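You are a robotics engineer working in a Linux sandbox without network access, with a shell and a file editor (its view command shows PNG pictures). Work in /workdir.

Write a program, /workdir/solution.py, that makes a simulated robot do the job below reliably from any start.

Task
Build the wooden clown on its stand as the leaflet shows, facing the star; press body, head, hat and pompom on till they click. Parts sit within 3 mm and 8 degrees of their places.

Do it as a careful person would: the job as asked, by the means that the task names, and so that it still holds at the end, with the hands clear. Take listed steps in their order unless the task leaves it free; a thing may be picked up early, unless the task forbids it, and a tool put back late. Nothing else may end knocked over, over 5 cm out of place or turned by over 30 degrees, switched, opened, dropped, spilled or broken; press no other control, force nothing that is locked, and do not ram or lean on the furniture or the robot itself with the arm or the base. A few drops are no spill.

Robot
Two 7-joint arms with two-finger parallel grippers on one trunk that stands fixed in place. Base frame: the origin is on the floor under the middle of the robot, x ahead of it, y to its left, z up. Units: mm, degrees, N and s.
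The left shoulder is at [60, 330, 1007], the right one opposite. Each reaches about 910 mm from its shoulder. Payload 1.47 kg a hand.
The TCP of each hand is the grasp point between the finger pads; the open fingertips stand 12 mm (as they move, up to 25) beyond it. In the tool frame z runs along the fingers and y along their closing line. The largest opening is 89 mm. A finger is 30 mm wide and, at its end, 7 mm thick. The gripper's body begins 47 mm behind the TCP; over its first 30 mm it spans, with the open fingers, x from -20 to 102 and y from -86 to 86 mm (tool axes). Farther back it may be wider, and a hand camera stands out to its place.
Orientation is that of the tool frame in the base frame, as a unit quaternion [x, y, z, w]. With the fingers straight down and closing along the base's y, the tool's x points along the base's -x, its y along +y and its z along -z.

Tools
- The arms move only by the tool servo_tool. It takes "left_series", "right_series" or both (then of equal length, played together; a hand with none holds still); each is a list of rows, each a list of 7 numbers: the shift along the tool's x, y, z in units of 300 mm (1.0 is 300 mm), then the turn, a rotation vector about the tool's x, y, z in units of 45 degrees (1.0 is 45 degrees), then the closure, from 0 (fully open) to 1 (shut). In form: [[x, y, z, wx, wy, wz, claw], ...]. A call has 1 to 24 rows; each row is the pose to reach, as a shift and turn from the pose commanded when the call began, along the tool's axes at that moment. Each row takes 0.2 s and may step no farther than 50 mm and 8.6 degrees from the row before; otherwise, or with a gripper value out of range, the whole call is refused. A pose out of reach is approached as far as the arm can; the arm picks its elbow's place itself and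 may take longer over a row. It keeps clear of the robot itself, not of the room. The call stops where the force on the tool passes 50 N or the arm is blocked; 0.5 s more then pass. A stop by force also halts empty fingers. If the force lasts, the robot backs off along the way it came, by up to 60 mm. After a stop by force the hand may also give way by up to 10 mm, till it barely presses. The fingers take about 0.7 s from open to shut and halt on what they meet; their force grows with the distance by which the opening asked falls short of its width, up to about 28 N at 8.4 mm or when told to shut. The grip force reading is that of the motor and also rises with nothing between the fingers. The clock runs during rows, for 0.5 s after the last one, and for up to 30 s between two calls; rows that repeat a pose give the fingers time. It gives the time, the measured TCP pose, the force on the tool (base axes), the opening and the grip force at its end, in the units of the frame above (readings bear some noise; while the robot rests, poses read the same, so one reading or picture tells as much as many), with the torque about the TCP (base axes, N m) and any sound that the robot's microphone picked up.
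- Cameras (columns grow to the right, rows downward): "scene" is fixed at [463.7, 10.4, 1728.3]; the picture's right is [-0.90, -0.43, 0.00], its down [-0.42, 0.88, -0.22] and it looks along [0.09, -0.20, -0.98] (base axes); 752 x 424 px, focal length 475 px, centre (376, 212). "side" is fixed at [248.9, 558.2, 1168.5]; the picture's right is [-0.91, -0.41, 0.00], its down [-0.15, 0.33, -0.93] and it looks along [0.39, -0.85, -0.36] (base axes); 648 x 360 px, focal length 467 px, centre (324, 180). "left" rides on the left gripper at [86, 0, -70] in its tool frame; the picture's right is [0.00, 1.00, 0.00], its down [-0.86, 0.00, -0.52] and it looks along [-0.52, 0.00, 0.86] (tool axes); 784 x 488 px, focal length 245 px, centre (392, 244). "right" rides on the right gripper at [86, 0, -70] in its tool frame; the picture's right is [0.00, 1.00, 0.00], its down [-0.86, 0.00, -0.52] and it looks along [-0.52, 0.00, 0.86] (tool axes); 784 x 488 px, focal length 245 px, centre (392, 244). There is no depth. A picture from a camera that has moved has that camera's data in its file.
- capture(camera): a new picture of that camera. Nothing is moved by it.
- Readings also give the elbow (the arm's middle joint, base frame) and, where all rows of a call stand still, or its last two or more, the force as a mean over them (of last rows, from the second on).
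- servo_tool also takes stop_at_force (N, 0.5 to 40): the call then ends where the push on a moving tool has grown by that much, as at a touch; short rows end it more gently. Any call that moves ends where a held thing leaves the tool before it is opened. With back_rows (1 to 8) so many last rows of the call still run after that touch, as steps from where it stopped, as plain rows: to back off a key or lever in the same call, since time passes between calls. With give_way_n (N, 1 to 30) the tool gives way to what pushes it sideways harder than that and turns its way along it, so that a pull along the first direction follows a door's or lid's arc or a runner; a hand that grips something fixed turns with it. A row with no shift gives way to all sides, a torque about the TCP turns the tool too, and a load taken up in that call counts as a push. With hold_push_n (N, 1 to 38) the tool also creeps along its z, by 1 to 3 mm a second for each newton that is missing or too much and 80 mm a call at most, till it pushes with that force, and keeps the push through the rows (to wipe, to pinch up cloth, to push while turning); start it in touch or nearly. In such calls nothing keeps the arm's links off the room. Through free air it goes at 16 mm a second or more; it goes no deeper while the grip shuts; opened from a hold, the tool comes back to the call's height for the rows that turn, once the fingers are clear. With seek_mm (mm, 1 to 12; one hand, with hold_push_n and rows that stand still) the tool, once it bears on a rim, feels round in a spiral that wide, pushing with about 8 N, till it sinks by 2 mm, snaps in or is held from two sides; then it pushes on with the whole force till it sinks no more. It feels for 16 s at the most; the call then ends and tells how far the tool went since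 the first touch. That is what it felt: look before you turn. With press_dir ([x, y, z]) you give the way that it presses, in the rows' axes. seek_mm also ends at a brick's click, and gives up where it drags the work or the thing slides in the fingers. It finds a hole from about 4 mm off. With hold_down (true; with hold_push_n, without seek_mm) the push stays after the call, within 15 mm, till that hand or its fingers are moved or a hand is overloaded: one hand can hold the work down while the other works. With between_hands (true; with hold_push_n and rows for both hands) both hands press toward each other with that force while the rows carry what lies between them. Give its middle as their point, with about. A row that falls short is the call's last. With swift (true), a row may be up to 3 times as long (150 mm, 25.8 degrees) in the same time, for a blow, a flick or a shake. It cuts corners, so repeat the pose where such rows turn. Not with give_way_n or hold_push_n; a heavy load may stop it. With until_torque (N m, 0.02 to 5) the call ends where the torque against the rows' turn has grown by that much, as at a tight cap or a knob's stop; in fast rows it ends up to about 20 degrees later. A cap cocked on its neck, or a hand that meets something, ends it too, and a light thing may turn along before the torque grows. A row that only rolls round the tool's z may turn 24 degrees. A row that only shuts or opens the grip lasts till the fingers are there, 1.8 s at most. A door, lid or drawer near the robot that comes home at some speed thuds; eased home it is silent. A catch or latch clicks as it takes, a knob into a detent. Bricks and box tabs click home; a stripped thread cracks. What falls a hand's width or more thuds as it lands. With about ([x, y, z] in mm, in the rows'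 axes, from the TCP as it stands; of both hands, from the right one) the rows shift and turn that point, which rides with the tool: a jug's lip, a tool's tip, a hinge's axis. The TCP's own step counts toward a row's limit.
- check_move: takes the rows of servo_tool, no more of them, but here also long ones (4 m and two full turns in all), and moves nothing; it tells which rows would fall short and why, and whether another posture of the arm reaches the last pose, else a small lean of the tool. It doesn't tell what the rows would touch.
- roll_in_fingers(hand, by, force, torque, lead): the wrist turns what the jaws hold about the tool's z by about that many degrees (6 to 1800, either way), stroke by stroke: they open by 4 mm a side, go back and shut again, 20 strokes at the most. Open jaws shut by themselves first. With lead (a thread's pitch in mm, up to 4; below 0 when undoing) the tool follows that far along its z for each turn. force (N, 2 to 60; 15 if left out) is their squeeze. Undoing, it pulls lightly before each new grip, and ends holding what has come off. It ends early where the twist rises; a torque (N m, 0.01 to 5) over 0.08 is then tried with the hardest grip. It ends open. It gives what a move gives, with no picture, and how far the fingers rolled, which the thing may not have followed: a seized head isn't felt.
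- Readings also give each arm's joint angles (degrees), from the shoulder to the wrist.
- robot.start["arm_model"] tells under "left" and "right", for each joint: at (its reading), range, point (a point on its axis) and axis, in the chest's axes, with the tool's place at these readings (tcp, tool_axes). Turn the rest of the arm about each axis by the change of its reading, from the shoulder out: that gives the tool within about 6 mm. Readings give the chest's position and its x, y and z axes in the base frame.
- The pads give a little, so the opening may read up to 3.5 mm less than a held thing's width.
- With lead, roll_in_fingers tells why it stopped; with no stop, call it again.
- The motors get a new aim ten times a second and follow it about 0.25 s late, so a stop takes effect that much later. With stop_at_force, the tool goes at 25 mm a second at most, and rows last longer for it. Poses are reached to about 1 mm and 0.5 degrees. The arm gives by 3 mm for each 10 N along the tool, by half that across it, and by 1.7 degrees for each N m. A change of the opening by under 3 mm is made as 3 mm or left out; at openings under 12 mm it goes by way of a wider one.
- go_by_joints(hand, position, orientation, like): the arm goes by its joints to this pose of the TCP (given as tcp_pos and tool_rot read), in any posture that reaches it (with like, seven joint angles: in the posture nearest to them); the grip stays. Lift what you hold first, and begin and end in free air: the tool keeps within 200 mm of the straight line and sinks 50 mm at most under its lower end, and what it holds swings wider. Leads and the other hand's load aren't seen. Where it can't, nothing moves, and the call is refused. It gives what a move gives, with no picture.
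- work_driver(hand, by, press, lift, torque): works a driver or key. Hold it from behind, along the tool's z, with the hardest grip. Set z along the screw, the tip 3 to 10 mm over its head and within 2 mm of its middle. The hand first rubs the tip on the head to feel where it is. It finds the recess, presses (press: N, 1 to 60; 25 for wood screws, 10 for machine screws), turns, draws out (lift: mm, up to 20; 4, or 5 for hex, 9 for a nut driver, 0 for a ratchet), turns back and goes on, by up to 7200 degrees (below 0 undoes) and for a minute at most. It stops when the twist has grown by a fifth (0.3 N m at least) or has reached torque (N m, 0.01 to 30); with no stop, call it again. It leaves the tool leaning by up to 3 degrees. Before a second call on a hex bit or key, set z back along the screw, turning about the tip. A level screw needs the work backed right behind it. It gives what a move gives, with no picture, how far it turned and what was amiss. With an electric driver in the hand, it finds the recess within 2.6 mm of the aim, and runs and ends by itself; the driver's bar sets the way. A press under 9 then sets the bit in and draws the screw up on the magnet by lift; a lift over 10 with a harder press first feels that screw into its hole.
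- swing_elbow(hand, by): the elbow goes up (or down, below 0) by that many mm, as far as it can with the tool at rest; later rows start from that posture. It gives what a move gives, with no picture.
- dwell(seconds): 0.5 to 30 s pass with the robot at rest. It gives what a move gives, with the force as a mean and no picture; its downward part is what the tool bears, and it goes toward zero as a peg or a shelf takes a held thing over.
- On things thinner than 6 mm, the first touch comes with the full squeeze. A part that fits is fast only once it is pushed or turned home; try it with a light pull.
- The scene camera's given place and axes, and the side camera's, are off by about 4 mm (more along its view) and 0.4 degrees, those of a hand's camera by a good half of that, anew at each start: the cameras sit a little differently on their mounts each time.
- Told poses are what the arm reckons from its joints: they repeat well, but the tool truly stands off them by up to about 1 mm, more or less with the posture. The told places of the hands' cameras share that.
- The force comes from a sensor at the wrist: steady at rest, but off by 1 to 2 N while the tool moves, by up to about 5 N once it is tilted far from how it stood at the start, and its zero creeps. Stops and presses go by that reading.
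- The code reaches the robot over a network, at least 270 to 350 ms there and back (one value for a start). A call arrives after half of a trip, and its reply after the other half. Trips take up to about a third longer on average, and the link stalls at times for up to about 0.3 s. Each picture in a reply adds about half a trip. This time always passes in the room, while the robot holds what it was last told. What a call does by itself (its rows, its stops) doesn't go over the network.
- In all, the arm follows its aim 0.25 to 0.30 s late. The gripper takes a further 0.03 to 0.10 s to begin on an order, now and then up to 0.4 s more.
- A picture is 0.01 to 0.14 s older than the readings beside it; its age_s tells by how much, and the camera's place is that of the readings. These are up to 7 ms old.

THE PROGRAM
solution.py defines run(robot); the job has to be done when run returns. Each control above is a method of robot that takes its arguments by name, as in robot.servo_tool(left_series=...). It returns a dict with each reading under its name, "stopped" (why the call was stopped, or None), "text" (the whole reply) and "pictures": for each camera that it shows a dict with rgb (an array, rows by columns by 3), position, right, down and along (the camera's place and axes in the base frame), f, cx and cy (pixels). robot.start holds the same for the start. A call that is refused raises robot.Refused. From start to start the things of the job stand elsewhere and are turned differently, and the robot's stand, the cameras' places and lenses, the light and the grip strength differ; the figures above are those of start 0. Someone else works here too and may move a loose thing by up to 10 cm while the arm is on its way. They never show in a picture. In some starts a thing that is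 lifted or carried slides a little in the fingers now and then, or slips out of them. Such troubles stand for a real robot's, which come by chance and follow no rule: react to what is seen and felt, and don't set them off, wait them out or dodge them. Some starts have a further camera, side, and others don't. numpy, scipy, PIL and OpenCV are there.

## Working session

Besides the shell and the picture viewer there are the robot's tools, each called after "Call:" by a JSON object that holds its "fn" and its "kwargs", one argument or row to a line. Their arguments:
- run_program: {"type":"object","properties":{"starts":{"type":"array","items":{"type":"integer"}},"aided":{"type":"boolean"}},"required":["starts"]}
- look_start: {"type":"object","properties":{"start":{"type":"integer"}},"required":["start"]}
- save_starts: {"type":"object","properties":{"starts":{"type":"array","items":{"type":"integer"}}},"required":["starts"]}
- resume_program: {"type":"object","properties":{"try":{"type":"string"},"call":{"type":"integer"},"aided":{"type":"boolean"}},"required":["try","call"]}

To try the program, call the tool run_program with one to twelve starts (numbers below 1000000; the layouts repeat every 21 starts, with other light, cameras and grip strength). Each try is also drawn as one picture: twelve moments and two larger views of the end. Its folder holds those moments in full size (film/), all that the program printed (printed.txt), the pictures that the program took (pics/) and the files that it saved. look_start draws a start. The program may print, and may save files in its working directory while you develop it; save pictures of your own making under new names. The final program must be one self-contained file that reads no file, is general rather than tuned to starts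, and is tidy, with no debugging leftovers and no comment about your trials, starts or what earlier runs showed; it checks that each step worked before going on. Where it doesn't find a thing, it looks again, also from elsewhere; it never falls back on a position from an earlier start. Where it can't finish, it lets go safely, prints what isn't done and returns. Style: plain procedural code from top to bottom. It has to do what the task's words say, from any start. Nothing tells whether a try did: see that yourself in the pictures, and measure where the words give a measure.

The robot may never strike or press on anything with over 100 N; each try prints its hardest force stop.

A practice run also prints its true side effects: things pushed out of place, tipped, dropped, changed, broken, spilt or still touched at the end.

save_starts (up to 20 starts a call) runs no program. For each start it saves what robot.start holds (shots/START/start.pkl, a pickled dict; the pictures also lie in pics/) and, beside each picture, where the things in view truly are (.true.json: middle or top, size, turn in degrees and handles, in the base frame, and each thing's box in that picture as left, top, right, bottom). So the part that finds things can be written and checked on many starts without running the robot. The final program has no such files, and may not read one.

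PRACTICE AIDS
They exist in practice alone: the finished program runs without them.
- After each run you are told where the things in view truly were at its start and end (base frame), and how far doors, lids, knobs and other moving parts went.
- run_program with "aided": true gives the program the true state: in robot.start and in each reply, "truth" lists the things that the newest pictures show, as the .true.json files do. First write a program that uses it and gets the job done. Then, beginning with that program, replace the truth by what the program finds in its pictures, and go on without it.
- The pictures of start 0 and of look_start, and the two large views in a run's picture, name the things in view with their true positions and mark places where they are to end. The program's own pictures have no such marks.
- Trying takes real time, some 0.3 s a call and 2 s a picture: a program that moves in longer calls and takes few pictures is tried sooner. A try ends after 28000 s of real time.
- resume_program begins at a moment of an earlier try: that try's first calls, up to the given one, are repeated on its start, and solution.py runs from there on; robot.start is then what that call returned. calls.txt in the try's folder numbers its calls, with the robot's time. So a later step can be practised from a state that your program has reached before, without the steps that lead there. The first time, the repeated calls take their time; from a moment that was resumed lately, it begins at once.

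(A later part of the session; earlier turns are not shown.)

```bash
cd /workdir && sed -n 1,290p src/g_hands.py
```

```text
# ---------------------------------------------------------------- keeping track of things

STAND_LEEWAY = (np.eye(3), (2, 2, 0.3), (0.05, 0.05, 2))
CARRIER_LEEWAY = (np.eye(3), (1.5, 1.5, 1), (0.7, 0.7, 2))
PLACED_LEEWAY = (np.eye(3), (1, 1, 3), (2, 2, 8))


def the(kind):
    return next(thing for thing in THINGS if thing['kind'] == kind)


def placed_things():
    return [thing for thing in THINGS if 'seat' in thing]


def is_missing(thing):
    """Whether the last fit showed that a thing is not where it was thought to be."""
    return thing['shown'] >= 20 and thing['support'] < 0.35


def misfit(kind, pose, place):
    """How far a part is off a place: sideways, upward, tilted, and turned about the upright."""
    off = invert(place) @ pose
    if kind in TWO_SIDED and off[2, 2] < 0:
        off = off @ flip(kind)
    return length(off[:2, 3]), off[2, 3], angle_between(off[:3, 2], UP), 0.0 if kind in ROUND else heading(off[:3, 0])


def views_of(spot, slopes, things=()):
    """Close pictures of a spot from several sides, each at its own angle from straight down."""
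    pictures = []
    for hand in sorted(HANDS, key=lambda hand: length(spot - ARMS[hand]['pivots'][0])):
        if ARMS[hand]['load'] is None and len(pictures) < len(slopes):
            park(OTHER[hand])
            for i, slope in list(enumerate(slopes))[len(pictures):]:
                azimuth = heading(spot - ARMS[hand]['pivots'][0]) + (-45, 45, 0)[i % 3]
                try:
                    pictures.append(watch(hand, spot, aim(azimuth, slope)[:, 2], things, pictures))
                except NoWay:
                    break
    return pictures


def check_presence(thing, picture):
    """Fits a thing to a new picture, if it is about where it was; else it counts as lost."""
    former = dict(thing)
    axes, shifts, turns = leeway_at_rest(thing)
    leeway = (axes, np.minimum(shifts, (4, 4, 0.4)), np.minimum(turns, (1.5, 1.5, 6)))
    fit([picture], [thing], [leeway], known_things(thing), anchor=picture['hand'])
    moved = length(centre_of(thing) - centre_of(former))
    log('still there?', thing['kind'], 'support %.2f of %d moved' % (thing['support'], thing['shown']), centre_of(thing) - centre_of(former), to_vector(thing['pose'][:3, :3] @ former['pose'][:3, :3].T), truth_error(thing))  # DEV
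    if is_missing(thing) or moved > 8:
        thing.update(pose=former['pose'], lost='seat' not in thing, looked=False)
        raise Setback('the %s is not where it was' % thing['kind'])
    if thing['kind'] == 'stand':
        move_stand(former['pose'])


def move_stand(former, but=()):
    """Carries the placed parts along with the stand."""
    for thing in placed_things():
        if all(thing is not other for other in but):
            thing['pose'] = the('stand')['pose'] @ invert(former) @ thing['pose']


def inspect(part):
    """Looks closely at how a loose part lies."""
    pictures = views_of(centre_of(part), (55, 55), [part])
    part['looked'] = True
    if pictures:
        around = known_things(part)
        rival = look_for(pictures, part['kind'], around, centre_of(part), 25, tumbled=True)
        best = refine(pictures, dict(part), around)
        if rival and rival['score'] > best['score'] + 0.05 * (part['kind'] not in LYING):
            best = rival
        if part['kind'] in LYING:
            best = best_spin(pictures, best, around, MODELS[part['kind']]['rests'])
        part.update(pose=best['pose'], score=best['score'], lost=best['score'] < SURE[part['kind']] - 0.3)
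        log('inspected', part['kind'], 'score %.2f' % best['score'], truth_error(part))  # DEV


def search(thing, pictures, near, reach):
    """Looks for a lost thing in some pictures, and closer at a doubtful find; tells whether it is found."""
    kind, former = thing['kind'], thing['pose']
    around = [other for other in known_things(thing) if kind != 'stand' or 'seat' not in other]
    finds = []
    for tumbled in (False, True)[:1 + (kind != 'stand')]:
        finds += filter(None, [look_for(pictures, kind, around, near, reach, tumbled, 10)])
        if finds and finds[0]['score'] > SURE[kind] and not thing.get('fallen'):
            break
    finds.sort(key=lambda find: -find['score'] - 0.05 * (find['pose'][2, 2] > 0.999))
    for find in finds:
        if SURE[kind] - 0.6 < find['score'] < SURE[kind] and kind != 'stand':
            THINGS.append(find)
            try:
                inspect(find)
            finally:
                THINGS.pop()
        if find['score'] > SURE[kind] - (0.3 if kind == 'stand' else 0.2):
            log('found again', kind, centre_of(find), 'score %.2f' % find['score'], truth_error(find))  # DEV
            thing.update(pose=find['pose'], score=find['score'], lost=False, looked=find.get('looked', False))
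            if kind == 'stand' and former is not None:
                move_stand(former)
            return True
    return False


def find_again(thing):
    """Looks for a lost thing: near where it was, keeping above wherever it may be now, then all over the table."""
    clutter = ROOM['clutter']
    try:
        if thing['pose'] is not None:
            spot = centre_of(thing) * [1, 1, 0] + (ROOM['top'] + 10) * UP
            tall = points_of([thing] + placed_things() * (thing['kind'] == 'stand'))[:, 2].max()
            lid = spot + np.mgrid[-130:131:13, -130:131:13, 0:1].reshape(3, -1).T
            lid[:, 2] = ROOM['top'] + 45 if thing.get('fallen') else tall
            ROOM['clutter'] = np.r_[clutter, lid[length(lid[:, :2] - spot[:2]) < 135]]
            pictures = views_of(spot * [1, 1, 0] + (lid[0, 2] + 30) * UP, (25, 25, 10))
            ROOM['clutter'] = clutter
            if search(thing, pictures, spot, 190):
                return
        for hand in HANDS:
            put_away(hand)
        if not search(thing, sweep(HANDS), np.zeros(3), np.inf):
            raise Setback('the %s is nowhere to be seen' % thing['kind'])
    finally:
        if not thing['lost']:
            clutter = clutter[distance_to(MODELS[thing['kind']]['core'], apply(invert(thing['pose']), clutter)) > 12]
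        ROOM['clutter'] = clutter


def hold_leeway(hand):
    """A part hardly shifts across the pads.  A small fuzzy one shows its tilt too poorly to go by."""
    vague = ARMS[hand]['load']['kind'] in ('frill', 'pompom')
    return ARMS[hand]['pose'][:3, :3], (3, 0.5, 3), (1.5, 1.5, 1.5) if vague else (4, 8, 4)


def slid_pose(hand, pictures):
    """Of the poses to which a held part may have slid or rolled, the one that best agrees with the pictures."""
    arm, count = ARMS[hand], 400
    kind, grips = arm['load']['kind'], arm['grip'][None]
    pads, spine = frame((fingertip(arm['opening']) - 6) * UP), frame(8 * UP)
    for scale in (1, 0.6, 0.3, 0.15):
        steps = RNG.normal(0, scale, (count, 7)) * (4, 0.3, 4, 4, 18, 4, 30 * (kind == 'arm'))
        grips = (pads @ frame(steps[:, :3], from_vector(steps[:, 3:6])) @ invert(pads) @ grips[np.arange(count) % len(grips)]
                 @ spine @ frame(rotation=turn('X', steps[:, 6])) @ invert(spine))
        grips = grips[np.argsort(-likeness(pictures, kind, arm['pose'] @ grips))[:10]]
    return arm['pose'] @ grips[0]


def measure_hold(hand, pictures):
    """Finds how a part sits in a hand, and tells whether it has slid.  One picture only shows a clear slide."""
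    arm = ARMS[hand]
    part, around = arm['load'], known_things(arm['load'])
    kind = part['kind']
    best = refine(pictures, dict(part), around, (10, 6, 4, 3, 2), hand, hold_leeway(hand))
    if best['support'] < 0.6 or kind == 'arm':
        rival = refine(pictures, dict(part, pose=slid_pose(hand, pictures)), around, (6, 4, 3, 2), hand, hold_leeway(hand))
        log('  rival score %.2f support %.2f against %.2f %.2f' % (rival['score'], rival['support'], best['score'], best['support']), truth_error(rival))  # DEV
        best = rival if rival['score'] > best['score'] + 0.05 else best
    side, height, tilt, spin = misfit(kind, best['pose'], part['pose'])
    slid = length(centre_of(best) - centre_of(part)) > 4 or max(tilt, abs(spin)) > 11
    change = invert(arm['pose']) @ best['pose'] @ invert(arm['grip'])  # DEV
    log('hold', kind, len(pictures), 'support %.2f of %d score %.2f' % (best['support'], best['shown'], best['score']), 'shift', (centre_of(best) - centre_of(part)) @ arm['pose'][:3, :3], 'turn', to_vector(change[:3, :3]), truth_error(best), 'SLID' * int(slid))  # DEV
    if is_missing(best):
        carry_load(hand, take_readings(LINK['robot'].dwell(seconds=1.5)))
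        put_away(hand)
        raise Setback('the %s is not seen in the %s hand' % (kind, hand))
    if slid or len(pictures) > 1:
        arm['grip'], part['pose'] = invert(arm['pose']) @ best['pose'], best['pose']
    return slid


def check_hold(hand, pictures):
    if measure_hold(hand, pictures):
        raise Setback('the %s has slid in the fingers' % ARMS[hand]['load']['kind'])


def measure_seat(part, seat, pictures, hand):
    """Fits a part with the stand and with what carries it; gives its seat in the base frame, as a hand reckons."""
    stand, carrier = the('stand'), the(STEPS[part['kind']]['carrier'])
    things = [part, stand] + [carrier] * (carrier is not stand)
    leeways = [hold_leeway(hand) if holder_of(part) else PLACED_LEEWAY, STAND_LEEWAY, CARRIER_LEEWAY]
    formers = [thing['pose'] for thing in things]
    fit(pictures, things, leeways[:len(things)], known_things(*things), (8, 5, 3, 2, 2), hand)
    log('  fitted', ' '.join('%s %.2f/%d %s' % (t['kind'], t['support'], t['shown'], truth_error(t)) for t in things), 'spread', part.get('spread', np.zeros(6)).round(1))  # DEV
    if is_missing(carrier):
        for thing, pose in zip(things, formers):
            thing['pose'] = pose
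        stand['lost'] = True
        raise Setback('the stand is not where it was')
    move_stand(formers[1], things)
    if holder_of(part):
        ARMS[hand]['grip'] = invert(ARMS[hand]['pose']) @ part['pose']
    place = stand['pose'] @ seat
    if carrier is stand:
        return place
    sag = carrier['pose'] @ invert(stand['pose'] @ carrier['seat'])
    return frame((sag @ place)[:3, 3], place[:3, :3])


def judge_seat(part, pictures):
    """Notes as a placed part's fault what the pictures show to be wrong with it; more lenient after each correction."""
    place = measure_seat(part, part['seat'], pictures, pictures[0]['hand'])
    side, height, tilt, spin = misfit(part['kind'], part['pose'], place)
    leniency = min(part.get('corrections', 0), 3)
    if is_missing(part) or side > 4 or tilt > 20:
        part['fault'] = 'is off its peg'
    elif part['kind'] in CLICKING and not part['clicked']:
        part['fault'] = 'has not clicked'
    elif abs(height) > 2.1 + 0.3 * leniency or abs(spin) > 3.5 + 1.3 * leniency:
        part['fault'] = 'sits askew'
    else:
        part['fault'] = None
    log('SEAT', part['kind'], 'side %.1f height %.1f tilt %.1f spin %.1f' % (side, height, tilt, spin), part['fault'], 'TRUE', true_seat(part))  # DEV
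    return place


# ---------------------------------------------------------------- handling

def go_to(hand, pose, posture):
    joints, reached = inverse(hand, pose, posture, 14)
    if not reached[0]:
        raise Setback('the %s arm does not reach' % hand)
    travel(hand, joints[0])


def feel_to(hand, goal, force=6.0, stride=5.0):
    """Moves the tool straight to a pose, or till it touches, and leaves no push; tells how far it stays short."""
    arm = ARMS[hand]
    free = arm['force']
    for _ in range(4):
        before = arm['pose'][:3, 3]
        stopped = glide(hand, [goal], stride, stop_at_force=force)['stopped']
        short = (goal - arm['pose'])[:3, 3]
        if not stopped or length(arm['pose'][:3, 3] - before) < 1.5:
            break
    if not stopped and length(short) > 1.2 and (free - arm['force']) @ unit(short) > 1.5:
        glide(hand, [shifted(arm['pose'], -0.8 * short)])
    return length(short)


def press(hand):
    """Pushes straight down, harder and harder, until a click is heard or the hand slides; then eases off."""
    arm, clicks = ARMS[hand], LINK['clicks']
    start, free, asked = arm['pose'][:3, 3], arm['force'], np.zeros(3)
    for _ in range(24):
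        step = -2.2 * UP + 0.3 * (arm['force'] - free) * [1, 1, 0]
        if glide(hand, [shifted(arm['pose'], step)], rest=1)['stopped']:
            return
        asked += step
        if LINK['clicks'] > clicks or start[2] - arm['pose'][2, 3] > 5.5 or (arm['force'] - free)[2] > 43:
            break
    log('pressed', 'F', arm['force'] - free, 'moved', arm['pose'][:3, 3] - start, 'asked', asked, 'CLICK' * (LINK['clicks'] > clicks))  # DEV
    glide(hand, [shifted(arm['pose'], 0.92 * (arm['pose'][:3, 3] - start - asked))], 6)


def roomy_opening(tool, width, obstacles):
    """The widest useful opening that leaves the fingers as much room as a narrow one."""
    openings = [min(width + extra, FULL_OPENING) for extra in (PLAY, 14, 22)]
    gaps = [min(hand_gap(np.array([tool, backed(tool, 20)]), opening, obstacles, 5).min(),
                room_gap(apply(tool, hand_points(opening))).min() + 3) for opening in openings]
    return [opening for opening, gap in zip(openings, gaps) if gap >= min(gaps[0], 4)][-1]


def reach_for(part, move):
    """Brings the open hand before a part and looks; gives the tool's pose for the grip."""
    hand, former = move['hand'], part['pose']
    tool = move['place'] @ move['grip']
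    park(OTHER[hand])
    go_to_open(hand, tool, move['posture'], roomy_opening(tool, move['width'], obstacles_besides(part)))
    check_presence(part, snapshot(hand))
    change = part['pose'] @ invert(former)
    pads = backed(tool, 5 - fingertip(move['width']))[:3, 3]
    swing = turn('Z', 0 if part['kind'] in ROUND else to_vector(change[:3, :3])[2])
    return frame(apply(change, pads[None])[0] * [1, 1, 0] + pads * UP, swing) @ shifted(tool, -pads)


def go_to_open(hand, tool, posture, opening):
    """Brings a hand with some opening to where it comes in from; it travels with the narrower opening."""
    if opening < ARMS[hand]['opening']:
        set_opening(hand, opening)
    go_to(hand, backed(tool, BACK_OFF), posture)
    if opening > ARMS[hand]['opening'] + 1:
        set_opening(hand, opening)


def come_in(hand, tool):
    """Comes in along the fingers; tells whether they got there."""
    glide(hand, [backed(tool, BACK_OFF - 12)])
```

```bash
cd /workdir && sed -n 290,529p src/g_hands.py; cat src/h_job.py; cat dev.py; cat build.py
```

```text
    glide(hand, [backed(tool, BACK_OFF - 12)])
    short = feel_to(hand, tool)
    if 1.0 < short < 4:
        glide(hand, [shifted(ARMS[hand]['pose'], UP)])
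    return short < 4


def take_hold(hand, part, tool, width):
    arm = ARMS[hand]
    start = arm['pose']
    if come_in(hand, tool):
        set_opening(hand, 0)
        log('gripped', part['kind'], 'opening', arm['opening'], 'of', width)  # DEV
        if max(EMPTY, width - 14) < arm['opening'] < width + 5:
            across = arm['pose'][:3, 1]
            part['pose'] = shifted(part['pose'], across * (across @ (arm['pose'] - tool)[:3, 3]))
            arm.update(load=part, grip=invert(arm['pose']) @ part['pose'], width=width)
            return
        set_opening(hand, max(width, arm['opening']) + PLAY)
    glide(hand, [start])
    part.update(misses=part.get('misses', 0) + 1, looked=False, fallen=True)
    raise Setback('the %s hand got no hold of the %s' % (hand, part['kind']))


def let_go(hand):
    """Opens the fingers a little and backs off along them."""
    arm = ARMS[hand]
    arm['load'] = None
    set_opening(hand, max(arm['width'], arm['opening']) + PLAY)
    glide(hand, [backed(arm['pose'], BACK_OFF)], 10)


def put_away(hand):
    """Lowers what a hand holds onto a free spot of the table, however it lies in the fingers."""
    arm = ARMS[hand]
    part = arm['load']
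    if part is None:
        return
    park(OTHER[hand])
    for spot in free_spots(part, 6):
        azimuth, height = heading(spot - arm['pivots'][0]), 45 + 2 * MODELS[part['kind']]['radius']
        tools = frame(spot + (ROOM['top'] + height) * UP, aim(azimuth, np.array([10, 30, 45])))
        joints, reached = inverse(hand, tools)
        try:
            if reached.any():
                travel(hand, joints[reached.argmax()])
                break
        except NoWay:
            continue
    feel_to(hand, shifted(arm['pose'], (ROOM['top'] + 12 - arm['pose'][2, 3]) * UP), 3)
    let_go(hand)
    part.update(lost=True, fallen=True)


def pick(part, move):
    hand = move['hand']
    take_hold(hand, part, reach_for(part, move), move['width'])
    way = part['pose'][:3, 2] if part['kind'] == 'balloon' and part['pose'][2, 2] > 0.9 else UP
    glide(hand, [shifted(ARMS[hand]['pose'], LIFT * way)], 8)
    check_hold(hand, [snapshot(hand)])


def set_down(part, move):
    hand = move['hand']
    arm = ARMS[hand]
    park(OTHER[hand])
    go_to(hand, shifted(move['place'] @ invert(arm['grip']), LIFT * UP), move['posture'])
    check_hold(hand, [snapshot(hand)])
    tool = move['place'] @ invert(arm['grip'])
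    tool = shifted(tool, max(0, 1 - room_gap(apply(tool, hand_points(arm['opening']))).min()) * UP)
    glide(hand, [shifted(tool, 15 * UP)])
    feel_to(hand, shifted(tool, -UP), 4, 3)
    let_go(hand)
    part.update(pose=move['place'], looked=False, fallen=True)
    check_presence(part, snapshot(hand))


def meeting_place(part, move):
    """A pose of the part, low over a free stretch of table, at which both hands can hold it; with their postures."""
    taker, giver = move['hand'], OTHER[move['hand']]
    grips = {giver: invert(ARMS[giver]['grip']), taker: move['grip']}
    widths = {giver: ARMS[giver]['width'], taker: move['width']}
    across = unit(grips['right'][:3, 2] - grips['left'][:3, 2])
    count, obstacles = 1500, obstacles_besides(part)
    axes = (from_vector(RNG.normal(0, 22, (count, 3)) * [1, 0, 1]) @ turn('Y', RNG.uniform(0, 360, count))
            @ Rotation.align_vectors([0, 1, 0], across)[0].as_matrix())
    spots = RNG.uniform((ROOM['front'] + 50, -300, 60), (700, 150, 230), (count, 3)) + ROOM['top'] * UP
    places = frame(spots - axes @ MODELS[part['kind']]['middle'], axes)
    flat = obstacles[thin_out(obstacles * [1, 1, 0], 12), :2]
    costs = ((spots[:, 2] - ROOM['top']) / 50 + np.maximum(0, 600 - spots[:, 0]) / 40
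             + np.maximum(0, 60 - length(spots[:, None, :2] - flat).min(1)) / 30)
    live, postures = np.arange(count), {hand: np.zeros((count, 7)) for hand in HANDS}
    for hand in HANDS:
        tools = places[live] @ grips[hand]
        cost, postures[hand][live] = rate(hand, tools, np.full(len(live), widths[hand]), obstacles, 0, alone=True)
        costs[live] += cost + np.where(hand_gap(tools, widths[hand], obstacles, 30) > 25, 0, np.inf)
        live = live[np.isfinite(costs[live])]
    if len(live):
        live = live[arm_gaps('right', postures['right'][live], obstacles, postures['left'][live]) > 15]
    if not len(live):
        raise Setback('the hands find no place to meet')
    best = live[costs[live].argmin()]
    log('meeting', spots[best], 'cost %.1f' % costs[best], len(live), 'tools', [(places[best] @ grips[h])[:3, 2] for h in HANDS])  # DEV
    return places[best], {hand: postures[hand][best] for hand in HANDS}


def pass_over(part, move):
    taker, giver = move['hand'], OTHER[move['hand']]
    place, postures = meeting_place(part, move)
    park(taker)
    travel(giver, postures[giver])
    fingers = hand_points(ARMS[giver]['width'] + PLAY)
    tool = part['pose'] @ move['grip']
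    go_to_open(taker, tool, postures[taker], roomy_opening(tool, move['width'], apply(ARMS[giver]['pose'], fingers)))
    pictures = [snapshot(hand) for hand in HANDS]
    check_hold(giver, pictures)
    if hand_gap((part['pose'] @ move['grip'])[None], ARMS[taker]['opening'], apply(ARMS[giver]['pose'], fingers))[0] < 0:
        raise Setback('the fingers are in the way of each other')
    seen = refine(pictures, dict(part), known_things(part), (3, 2, 2), taker, (np.eye(3), (3, 3, 3), (1, 1, 1)))
    ARMS[giver]['load'], part['pose'] = None, seen['pose']
    try:
        take_hold(taker, part, seen['pose'] @ move['grip'], move['width'])
    except Setback:
        ARMS[giver]['load'] = part
        raise
    let_go(giver)
    check_hold(taker, [snapshot(hand) for hand in HANDS])


def side_views(hand, part, spot):
    """Pictures of a held part and the peg at a spot, taken from two sides by the free hand."""
    pictures, carrier = [], the(STEPS[part['kind']]['carrier'])
    for side in (-35, 35):
        azimuth = heading(spot - ARMS[hand]['pivots'][0]) + side
        try:
            pictures.append(watch(hand, spot + 5 * UP, aim(azimuth, 70)[:, 2], [part, carrier], pictures))
        except NoWay:
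            break
    return pictures


def line_up(hand, part, seat, pictures):
    """Brings a held part just over its peg, looking again after each correction; gives the tool's pose at the seat."""
    arm, kind = ARMS[hand], part['kind']
    watchers = [hand] + [OTHER[hand]] * bool(pictures)
    for _ in range(4):
        place = measure_seat(part, seat, pictures + [snapshot(hand)], hand)
        if kind in ROUND:
            place = place @ flip(kind) if part['pose'][2, 2] < 0 else place
            place = place @ frame(rotation=turn('Z', to_vector(place[:3, :3].T @ part['pose'][:3, :3])[2]))
        tool = place @ invert(arm['grip'])
        above = shifted(tool, (STEPS[kind]['entry'] + 4) * UP)
        shift, swing = (above - arm['pose'])[:3, 3], length(to_vector(above[:3, :3] @ arm['pose'][:3, :3].T))
        log('  line up: shift', shift, 'swing %.1f' % swing)  # DEV
        glide(hand, [shifted(above, 4 * UP)] * int(length(shift[:2]) > 2 or swing > 5) + [above], 10)
        if length((arm['pose'] - above)[:2, 3]) > 0.3:
            glide(hand, [above])
        if length(shift) < 2 and swing < 4:
            break
        pictures = [snapshot(watcher) for watcher in watchers[1:]]
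    return tool


def lower_onto(hand, part, seat, tool, drop):
    """Slides a held part down its peg, to a height of drop over its seat, and makes sure that it is on."""
    arm, kind = ARMS[hand], part['kind']
    entry = STEPS[kind]['entry']
    tool = shifted(tool, RNG.normal(0, min(0.3 * part.get('misses', 0), 1), 3) * [1, 1, 0])
    if feel_to(hand, shifted(tool, max(drop, entry - 7) * UP), 4, 1.5) < 4.5:
        feel_to(hand, shifted(tool, drop * UP), 6, 4)
    place = measure_seat(part, seat, [snapshot(each) for each in HANDS], hand)
    side, height, tilt, spin = misfit(kind, part['pose'], place)
    log('descended', kind, 'side %.1f height %.1f of %.0f tilt %.1f spin %.1f' % (side, height, drop, tilt, spin), 'hand', (arm['pose'] - tool)[:3, 3], 'F', arm['force'])  # DEV
    if is_missing(part) or side > 3.5 or height > entry - 2.5 or tilt > 20:
        glide(hand, [shifted(arm['pose'], (tool[2, 3] + entry + HOVER - arm['pose'][2, 3]) * UP)], 10)
        part['misses'] = part.get('misses', 0) + 1
        raise Setback('the %s missed its peg' % kind)
    if abs(spin) > 1.5 or height > drop + 3:
        feel_to(hand, place @ frame(min(0, drop + 1 - height) * UP, turn('Z', -spin)) @ invert(place) @ arm['pose'])


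def mount(part, move):
    hand, stand, kind = move['hand'], the('stand'), part['kind']
    arm, entry, clicks = ARMS[hand], STEPS[kind]['entry'], LINK['clicks']
    seat = min(free_seats(kind), key=lambda seat: misfit(kind, move['place'], stand['pose'] @ seat)[0])
    drop = misfit(kind, move['place'], stand['pose'] @ seat)[1]
    park(OTHER[hand])
    go_to(hand, shifted(move['place'] @ invert(arm['grip']), (entry - drop + HOVER) * UP), move['posture'])
    check_presence(stand, snapshot(hand))
    pictures = side_views(OTHER[hand], part, (stand['pose'] @ seat)[:3, 3] + entry * UP)
    check_hold(hand, pictures + [snapshot(hand)])
    try:
        lower_onto(hand, part, seat, line_up(hand, part, seat, pictures), drop)
        if DEV.get('peg press'): clicks += 1  # DEV
        if kind in CLICKING and LINK['clicks'] == clicks:
            press(hand)
        let_go(hand)
    finally:
        if not holder_of(part):     # let go, or slipped out over its peg
            part.update(seat=seat, pose=stand['pose'] @ seat, clicked=LINK['clicks'] > clicks, lost=False,
                        fault='is not checked')
    judge_seat(part, [snapshot(hand), snapshot(OTHER[hand])])


def straighten(part, place):
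    """Takes a placed part again, and turns it and pushes it to where it belongs."""
    move = plan_touch(part, *grips_for(part), place)
    hand = move['hand']
    take_hold(hand, part, reach_for(part, move), move['width'])
    feel_to(hand, place @ invert(ARMS[hand]['grip']), 8, 2)
    let_go(hand)
    part['pose'] = place


def press_home(part, place):
    """Presses on the top of a placed part with the fingertips, which hold its peg between them."""
    move = plan_touch(part, *pressing_grips(part['kind']), part['pose'])
    hand, clicks = move['hand'], LINK['clicks']
    ARMS[hand]['width'] = move['width']
    if come_in(hand, reach_for(part, move)):
        set_opening(hand, 0)
        press(hand)
    let_go(hand)
    part.update(pose=place, clicked=LINK['clicks'] > clicks, misses=part.get('misses', 0) + 1)


def put_right(part):
    """Takes a closer look at a placed part that seems faulty, and mends what this shows."""
    pictures = views_of(centre_of(part), (65, 50), [part])
    if not pictures:
        raise Setback('the %s cannot be looked at' % part['kind'])
    place = judge_seat(part, pictures)
    if part['fault'] == 'is off its peg':
        del part['seat']
        part.update(lost=True, fallen=True)
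    elif part['fault'] == 'has not clicked':
        press_home(part, place)
    elif part['fault']:
        part['corrections'] = part.get('corrections', 0) + 1
        straighten(part, place)
# ---------------------------------------------------------------- the job

ACTIONS = {'pick': pick, 'pass': pass_over, 'set down': set_down, 'mount': mount}


def free_seats(kind):
    taken = [thing['seat'][0, 3] for thing in placed_things() if thing['kind'] == kind]
    return [frame(seat[:3], turn('Z', seat[3])) for seat in STEPS[kind]['seats'] if seat[0] not in taken]


def unfinished(kind):
    """The parts of a kind that do not yet sit as they should, the one to work on first."""
    parts = [thing for thing in THINGS if thing['kind'] == kind and ('seat' not in thing or thing['fault'])]
    return sorted(parts, key=lambda part: (not holder_of(part), 'seat' not in part, part.get('setbacks', 0) // 3,
                                           not part.get('fallen'), not part.get('lost')))


def advance(part):
    """Does the next thing that a part needs."""
    kind, stand = part['kind'], the('stand')
    if stand.get('lost'):
        return find_again(stand)
    if part.get('lost'):
        return find_again(part)
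    if 'seat' in part:
        return put_right(part)
    doubtful = kind in ('arm', 'head') or part.get('fallen') or part['score'] < SURE[kind]
    if doubtful and not part.get('looked') and not holder_of(part):
        return inspect(part)
    for move in plan_moves(part, [stand['pose'] @ seat for seat in free_seats(kind)]):
        DEV['tag'] = kind + ' ' + move['action']; log('==', DEV['tag'], move['hand'], 'tilt %.0f' % angle_between((move.get('place', np.eye(4)) @ move['grip'])[:3, 2], -UP), 'width', move['width'])  # DEV
        ACTIONS[move['action']](part, move)


def do_step(kind):
    """Works on the parts of one step of the leaflet; tells whether they all sit as they should."""
    for _ in range(12 + 8 * len(STEPS[kind]['seats'])):
        if not unfinished(kind):
            break
        part = unfinished(kind)[0]
        try:
            advance(part)
        except Setback as setback:
            log('SETBACK', setback)  # DEV
            print(setback)
            part['setbacks'] = part.get('setbacks', 0) + 1
    return not unfinished(kind)


def check_clown():
    """Looks the finished clown over for parts that have been disturbed since they were placed."""
    DEV['tag'] = 'check'  # DEV
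    pictures = views_of(centre_of(the('body')), (70, 70, 45), placed_things())
    for part in placed_things() if pictures else []:
        part['corrections'] = part.get('corrections', 0) + 2
        judge_seat(part, pictures)


def clear_hands():
    for hand in HANDS:
        try:
            put_away(hand)
            park(hand)
        except Setback as setback:
            print(setback)


def run(robot):
    LINK['robot'] = robot
    build_models()
    build_colour_table()
    load_arms(robot.start)
    try:
        survey(robot.start)
        if all(do_step(kind) for kind in STEPS):
            check_clown()
            all(do_step(kind) for kind in STEPS)
    except Setback as setback:
        print(setback)
    clear_hands()
    left = [part for kind in STEPS for part in unfinished(kind)]
    for part in left:
        print('not done: the %s %s' % (part['kind'], part['fault'] if 'seat' in part else 'is not mounted'))
    print('the clown is built' if THINGS and not left else 'the clown is not finished')
import sys,glob,json,pickle,time,os
for m in sorted(glob.glob('/workdir/src/*.py')): exec(compile(open(m).read(),m,'exec'))
from PIL import Image
DEV['out']=sys.stdout
np.set_printoptions(precision=2,suppress=True,linewidth=220)
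KIND={'doll stand':'stand','clown shoe':'shoe','ankle frill':'frill','striped leg bead':'bead','clown body':'body','clown arm':'arm','neck ruff':'ruff','clown head':'head','yarn hair ring':'hair','clown hat':'hat','pompom':'pompom','wooden balloon':'balloon'}
build_models(); build_colour_table(); ROOM['top']=740.
def sheet(ims,cols,out='/tmp/a.png'):
    h,w=ims[0].shape[:2]
    W=np.zeros((h*((len(ims)+cols-1)//cols),w*cols,3),np.uint8)
    for k,i in enumerate(ims): W[(k//cols)*h:(k//cols+1)*h,(k%cols)*w:(k%cols+1)*w]=i
    Image.fromarray(W).save(out)
def show(pic,things,around=(),half=None,size=360,ctr=None,label=''):
    P=centre_of(things[0]) if ctr is None else ctr
    half=half or MODELS[things[0]['kind']]['radius']*1.25+3
    uv,d=project(pic,P); r=half*pic['f']/d; k=size/2/r
    A=np.array([[1/k,0,uv[0]-r-.5+.5/k],[0,1/k,uv[1]-r-.5+.5/k]])
    im=np.clip(cv2.warpAffine(pic['rgb']*[1.05,1.15,1.2],A,(size,size),flags=cv2.INTER_CUBIC|cv2.WARP_INVERSE_MAP),0,255).astype(np.uint8)
    for t in things:
        line=outline(pic,MODELS[t['kind']]['pieces'],t['pose'],bodies_in(pic,[o for o in [*things,*around] if o is not t]))
        if line is None: continue
        off,fitn=find_edges(pic,line,2)
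        for p,n,o,f in zip(line['pixels'],line['normals'],off*line['coarse'],fitn):
            a=(p-uv+r)*k; b=(p+n*o-uv+r)*k
            cv2.circle(im,(int(a[0]),int(a[1])),1,(255,0,255),-1)
            if f>0.12: cv2.line(im,(int(a[0]),int(a[1])),(int(b[0]),int(b[1])),(0,255,0),1)
    if label: cv2.putText(im,label,(3,14),0,0.45,(0,0,0),3); cv2.putText(im,label,(3,14),0,0.45,(255,255,255),1)
    return im
def classes(pic):
    pal=np.array([(90,120,140),(255,255,255),(20,20,20),(255,0,0),(0,60,255),(255,255,0),(200,130,60),(0,220,100)],float)
    P=MODELS['colours'][pic['index']]
    im=P@pal+(1-P.sum(2,keepdims=True))*[255,0,255]
    im[~pic['clear']]*=0.6
    return im.clip(0,255).astype(np.uint8)
def oldpic(f,h='right',corr=None,table=None):
    c=json.load(open(f.replace('.png','.json')))
    T=frame(c['position'],Rotation.from_matrix(np.array([c['right'],c['down'],c['along']]).T).as_matrix())
    hands=[]
    for k in HANDS:
        tool=T@invert(CAMERA_MOUNT) if k==h else frame(c[k+'_tcp_pos'],Rotation.from_quat(c[k+'_tool_rot']).as_matrix())
        hands.append((hand_pieces(c[k+'_width'])[:10 if k==h else 99],tool))
    p=dict(raw=np.array(Image.open(f).convert('RGB')),pose=T if corr is None else T@corr,f=c['f'],centre=np.array([c['cx'],c['cy']],float),hand=h,hands=hands,doubt=0.4,truth=c.get('truth',[]),name=f)
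    develop(p,table_colour([p]) if table is None else table)
    return p
def loadpic(f,table=None):
    s=pickle.load(open(f.replace('.png','.pkl'),'rb'))
    p=dict(raw=np.array(Image.open(f.replace('.pkl','.png')).convert('RGB')),told=s['told'],pose=s['pose'],f=s['f'],centre=s['centre'],hand=s['hand'],doubt=0.4,truth=s['truth'],name=f,state=s,
      hands=[(hand_pieces(s['arms'][h]['opening'])[:10 if h==s['hand'] else None],s['arms'][h]['pose']) for h in HANDS])
    if table is None: table=s['arms'][s['hand']]['table']
    if table is not None: develop(p,table)
    return p
def loadsurvey(run,cal=True):
    n=int(run.split('start')[-1])%21
    load_arms(pickle.load(open(f'/workdir/shots/{n%20}/start.pkl','rb')))
    ps=[loadpic(f) for f in sorted(glob.glob(f'/workdir/runs/{run}/p0*.png'))[:12]]
    ROOM.update(top=740.0, front=490.0, wall=-480.0, leaflet=([0],[845.0]), clutter=np.zeros((0, 3)))
    for h in HANDS: ARMS[h]['table']=table_colour([p for p in ps if p['hand']==h])
    for p in ps: develop(p,ARMS[p['hand']]['table'])
    for h in HANDS: ARMS[h]['mount']=np.eye(4)
    for p in ps: p['pose']=p['told']
    if cal:
        fit(ps,[],[],reaches=(16,10,6,3,2),calibrate=True)
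        measure_room(ps)
    truth={}
    for p in ps:
        for t in p['truth'] or []: truth[(t['name'],tuple(t['centre']))]=t
    return ps,[dict(t,kind=KIND[t['name']]) for t in truth.values() if t['name'] in KIND]
RUNS=['007_start2','007_start13','008_start7','008_start8','008_start10','008_start11','008_start14']
def mvec(h): return np.r_[ARMS[h]['mount'][:3,3],to_vector(ARMS[h]['mount'][:3,:3])]
def truepose(t,sign=1):
    R=turn('ZX',t['yaw'],sign*t['tilt']); k=t['kind']
    return frame(np.array(t['centre'])-R@MODELS[k]['box'],R)
def load12(run,pat):
    ps=[]
    for f in sorted(glob.glob(f'/workdir/runs/{run}_start12/{pat}.png')):
        p=oldpic(f,table=TABLE12); p['told']=p['pose']; p['pose']=p['told']@ARMS['right']['mount']
        p['truth']=[dict(t,kind=KIND[t['name']]) for t in p['truth'] if t['name'] in KIND]
        ps.append(p)
    return ps
def init12():
    global TABLE12
    load_arms(pickle.load(open('/workdir/shots/12/start.pkl','rb')))
    TABLE12=table_colour([oldpic(f) for f in glob.glob('/workdir/runs/004_start12/*_0.png')])
    ps=load12('004','*_0')[:8]
    fit(ps,[],[],reaches=(16,10,6,3,2),calibrate=True)
def loadclose(run):
    """survey + close pictures, things from truth; returns list of scenes (pictures, thing, around)"""
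    ps,tr=loadsurvey(run)
    things=[dict(kind=t['kind'],pose=truepose(t),truth=t) for t in tr]
    for f in sorted(glob.glob(f'/workdir/runs/{run}/p0*.png'))[12:]:
        p=loadpic(f); p['pose']=p['told']@ARMS[p['hand']]['mount']; ps.append(p)
    for t in things:
        t['pics']=[p for p in ps if any(x['name']==t['truth']['name'] and x['centre']==t['truth']['centre'] for x in p['truth']) and within(p,project(p,centre_of(t))[0],10) and project(p,centre_of(t))[1]<230]
        t['pics'].sort(key=lambda p:(p['state']['tag']!=t['kind'],project(p,centre_of(t))[1]))
    return ps,things
def boxc(t): return apply(t['pose'],MODELS[t['kind']]['box'][None])[0]
def restore(run,name):
    """state at a picture"""
    n=int(run.split('start')[-1])%21
    load_arms(pickle.load(open(f'/workdir/shots/{n%20}/start.pkl','rb')))
    s=pickle.load(open(f'/workdir/runs/{run}/{name}.pkl','rb'))
    ROOM.update(s['room'],clutter=np.zeros((0,3))); THINGS[:]=[dict(t) for t in s['things']]
    for h in HANDS:
        ARMS[h].update({k:v for k,v in s['arms'][h].items() if v is not None}); ARMS[h]['parked']=inverse(h,PARKING[h])[0][0]
        ARMS[h]['load']=None if s['loads'][h] is None else THINGS[s['loads'][h]]
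        ARMS[h].setdefault('width',ARMS[h]['opening'])
    DEV['truth']=s['truth']
    return s
def pics(run,*ns): return [loadpic(f'/workdir/runs/{run}/p{n:03d}.png') for n in ns]
import sys,glob
final='final' in sys.argv
extra=[a for a in sys.argv[1:] if a.endswith('.py')]
parts=[]
for m in sorted(glob.glob('/workdir/src/*.py'))+extra:
    L=open(m).read().split('\n')
    if final: L=[l for l in L if not l.rstrip().endswith('# DEV')]
    t='\n'.join(L).strip('\n')
    if t: parts.append(t)
open('/workdir/solution.py','w').write('\n\n\n'.join(parts)+'\n')
compile(open('/workdir/solution.py').read(),'solution.py','exec')
print(sum(p.count('\n')+3 for p in parts),'lines')
```

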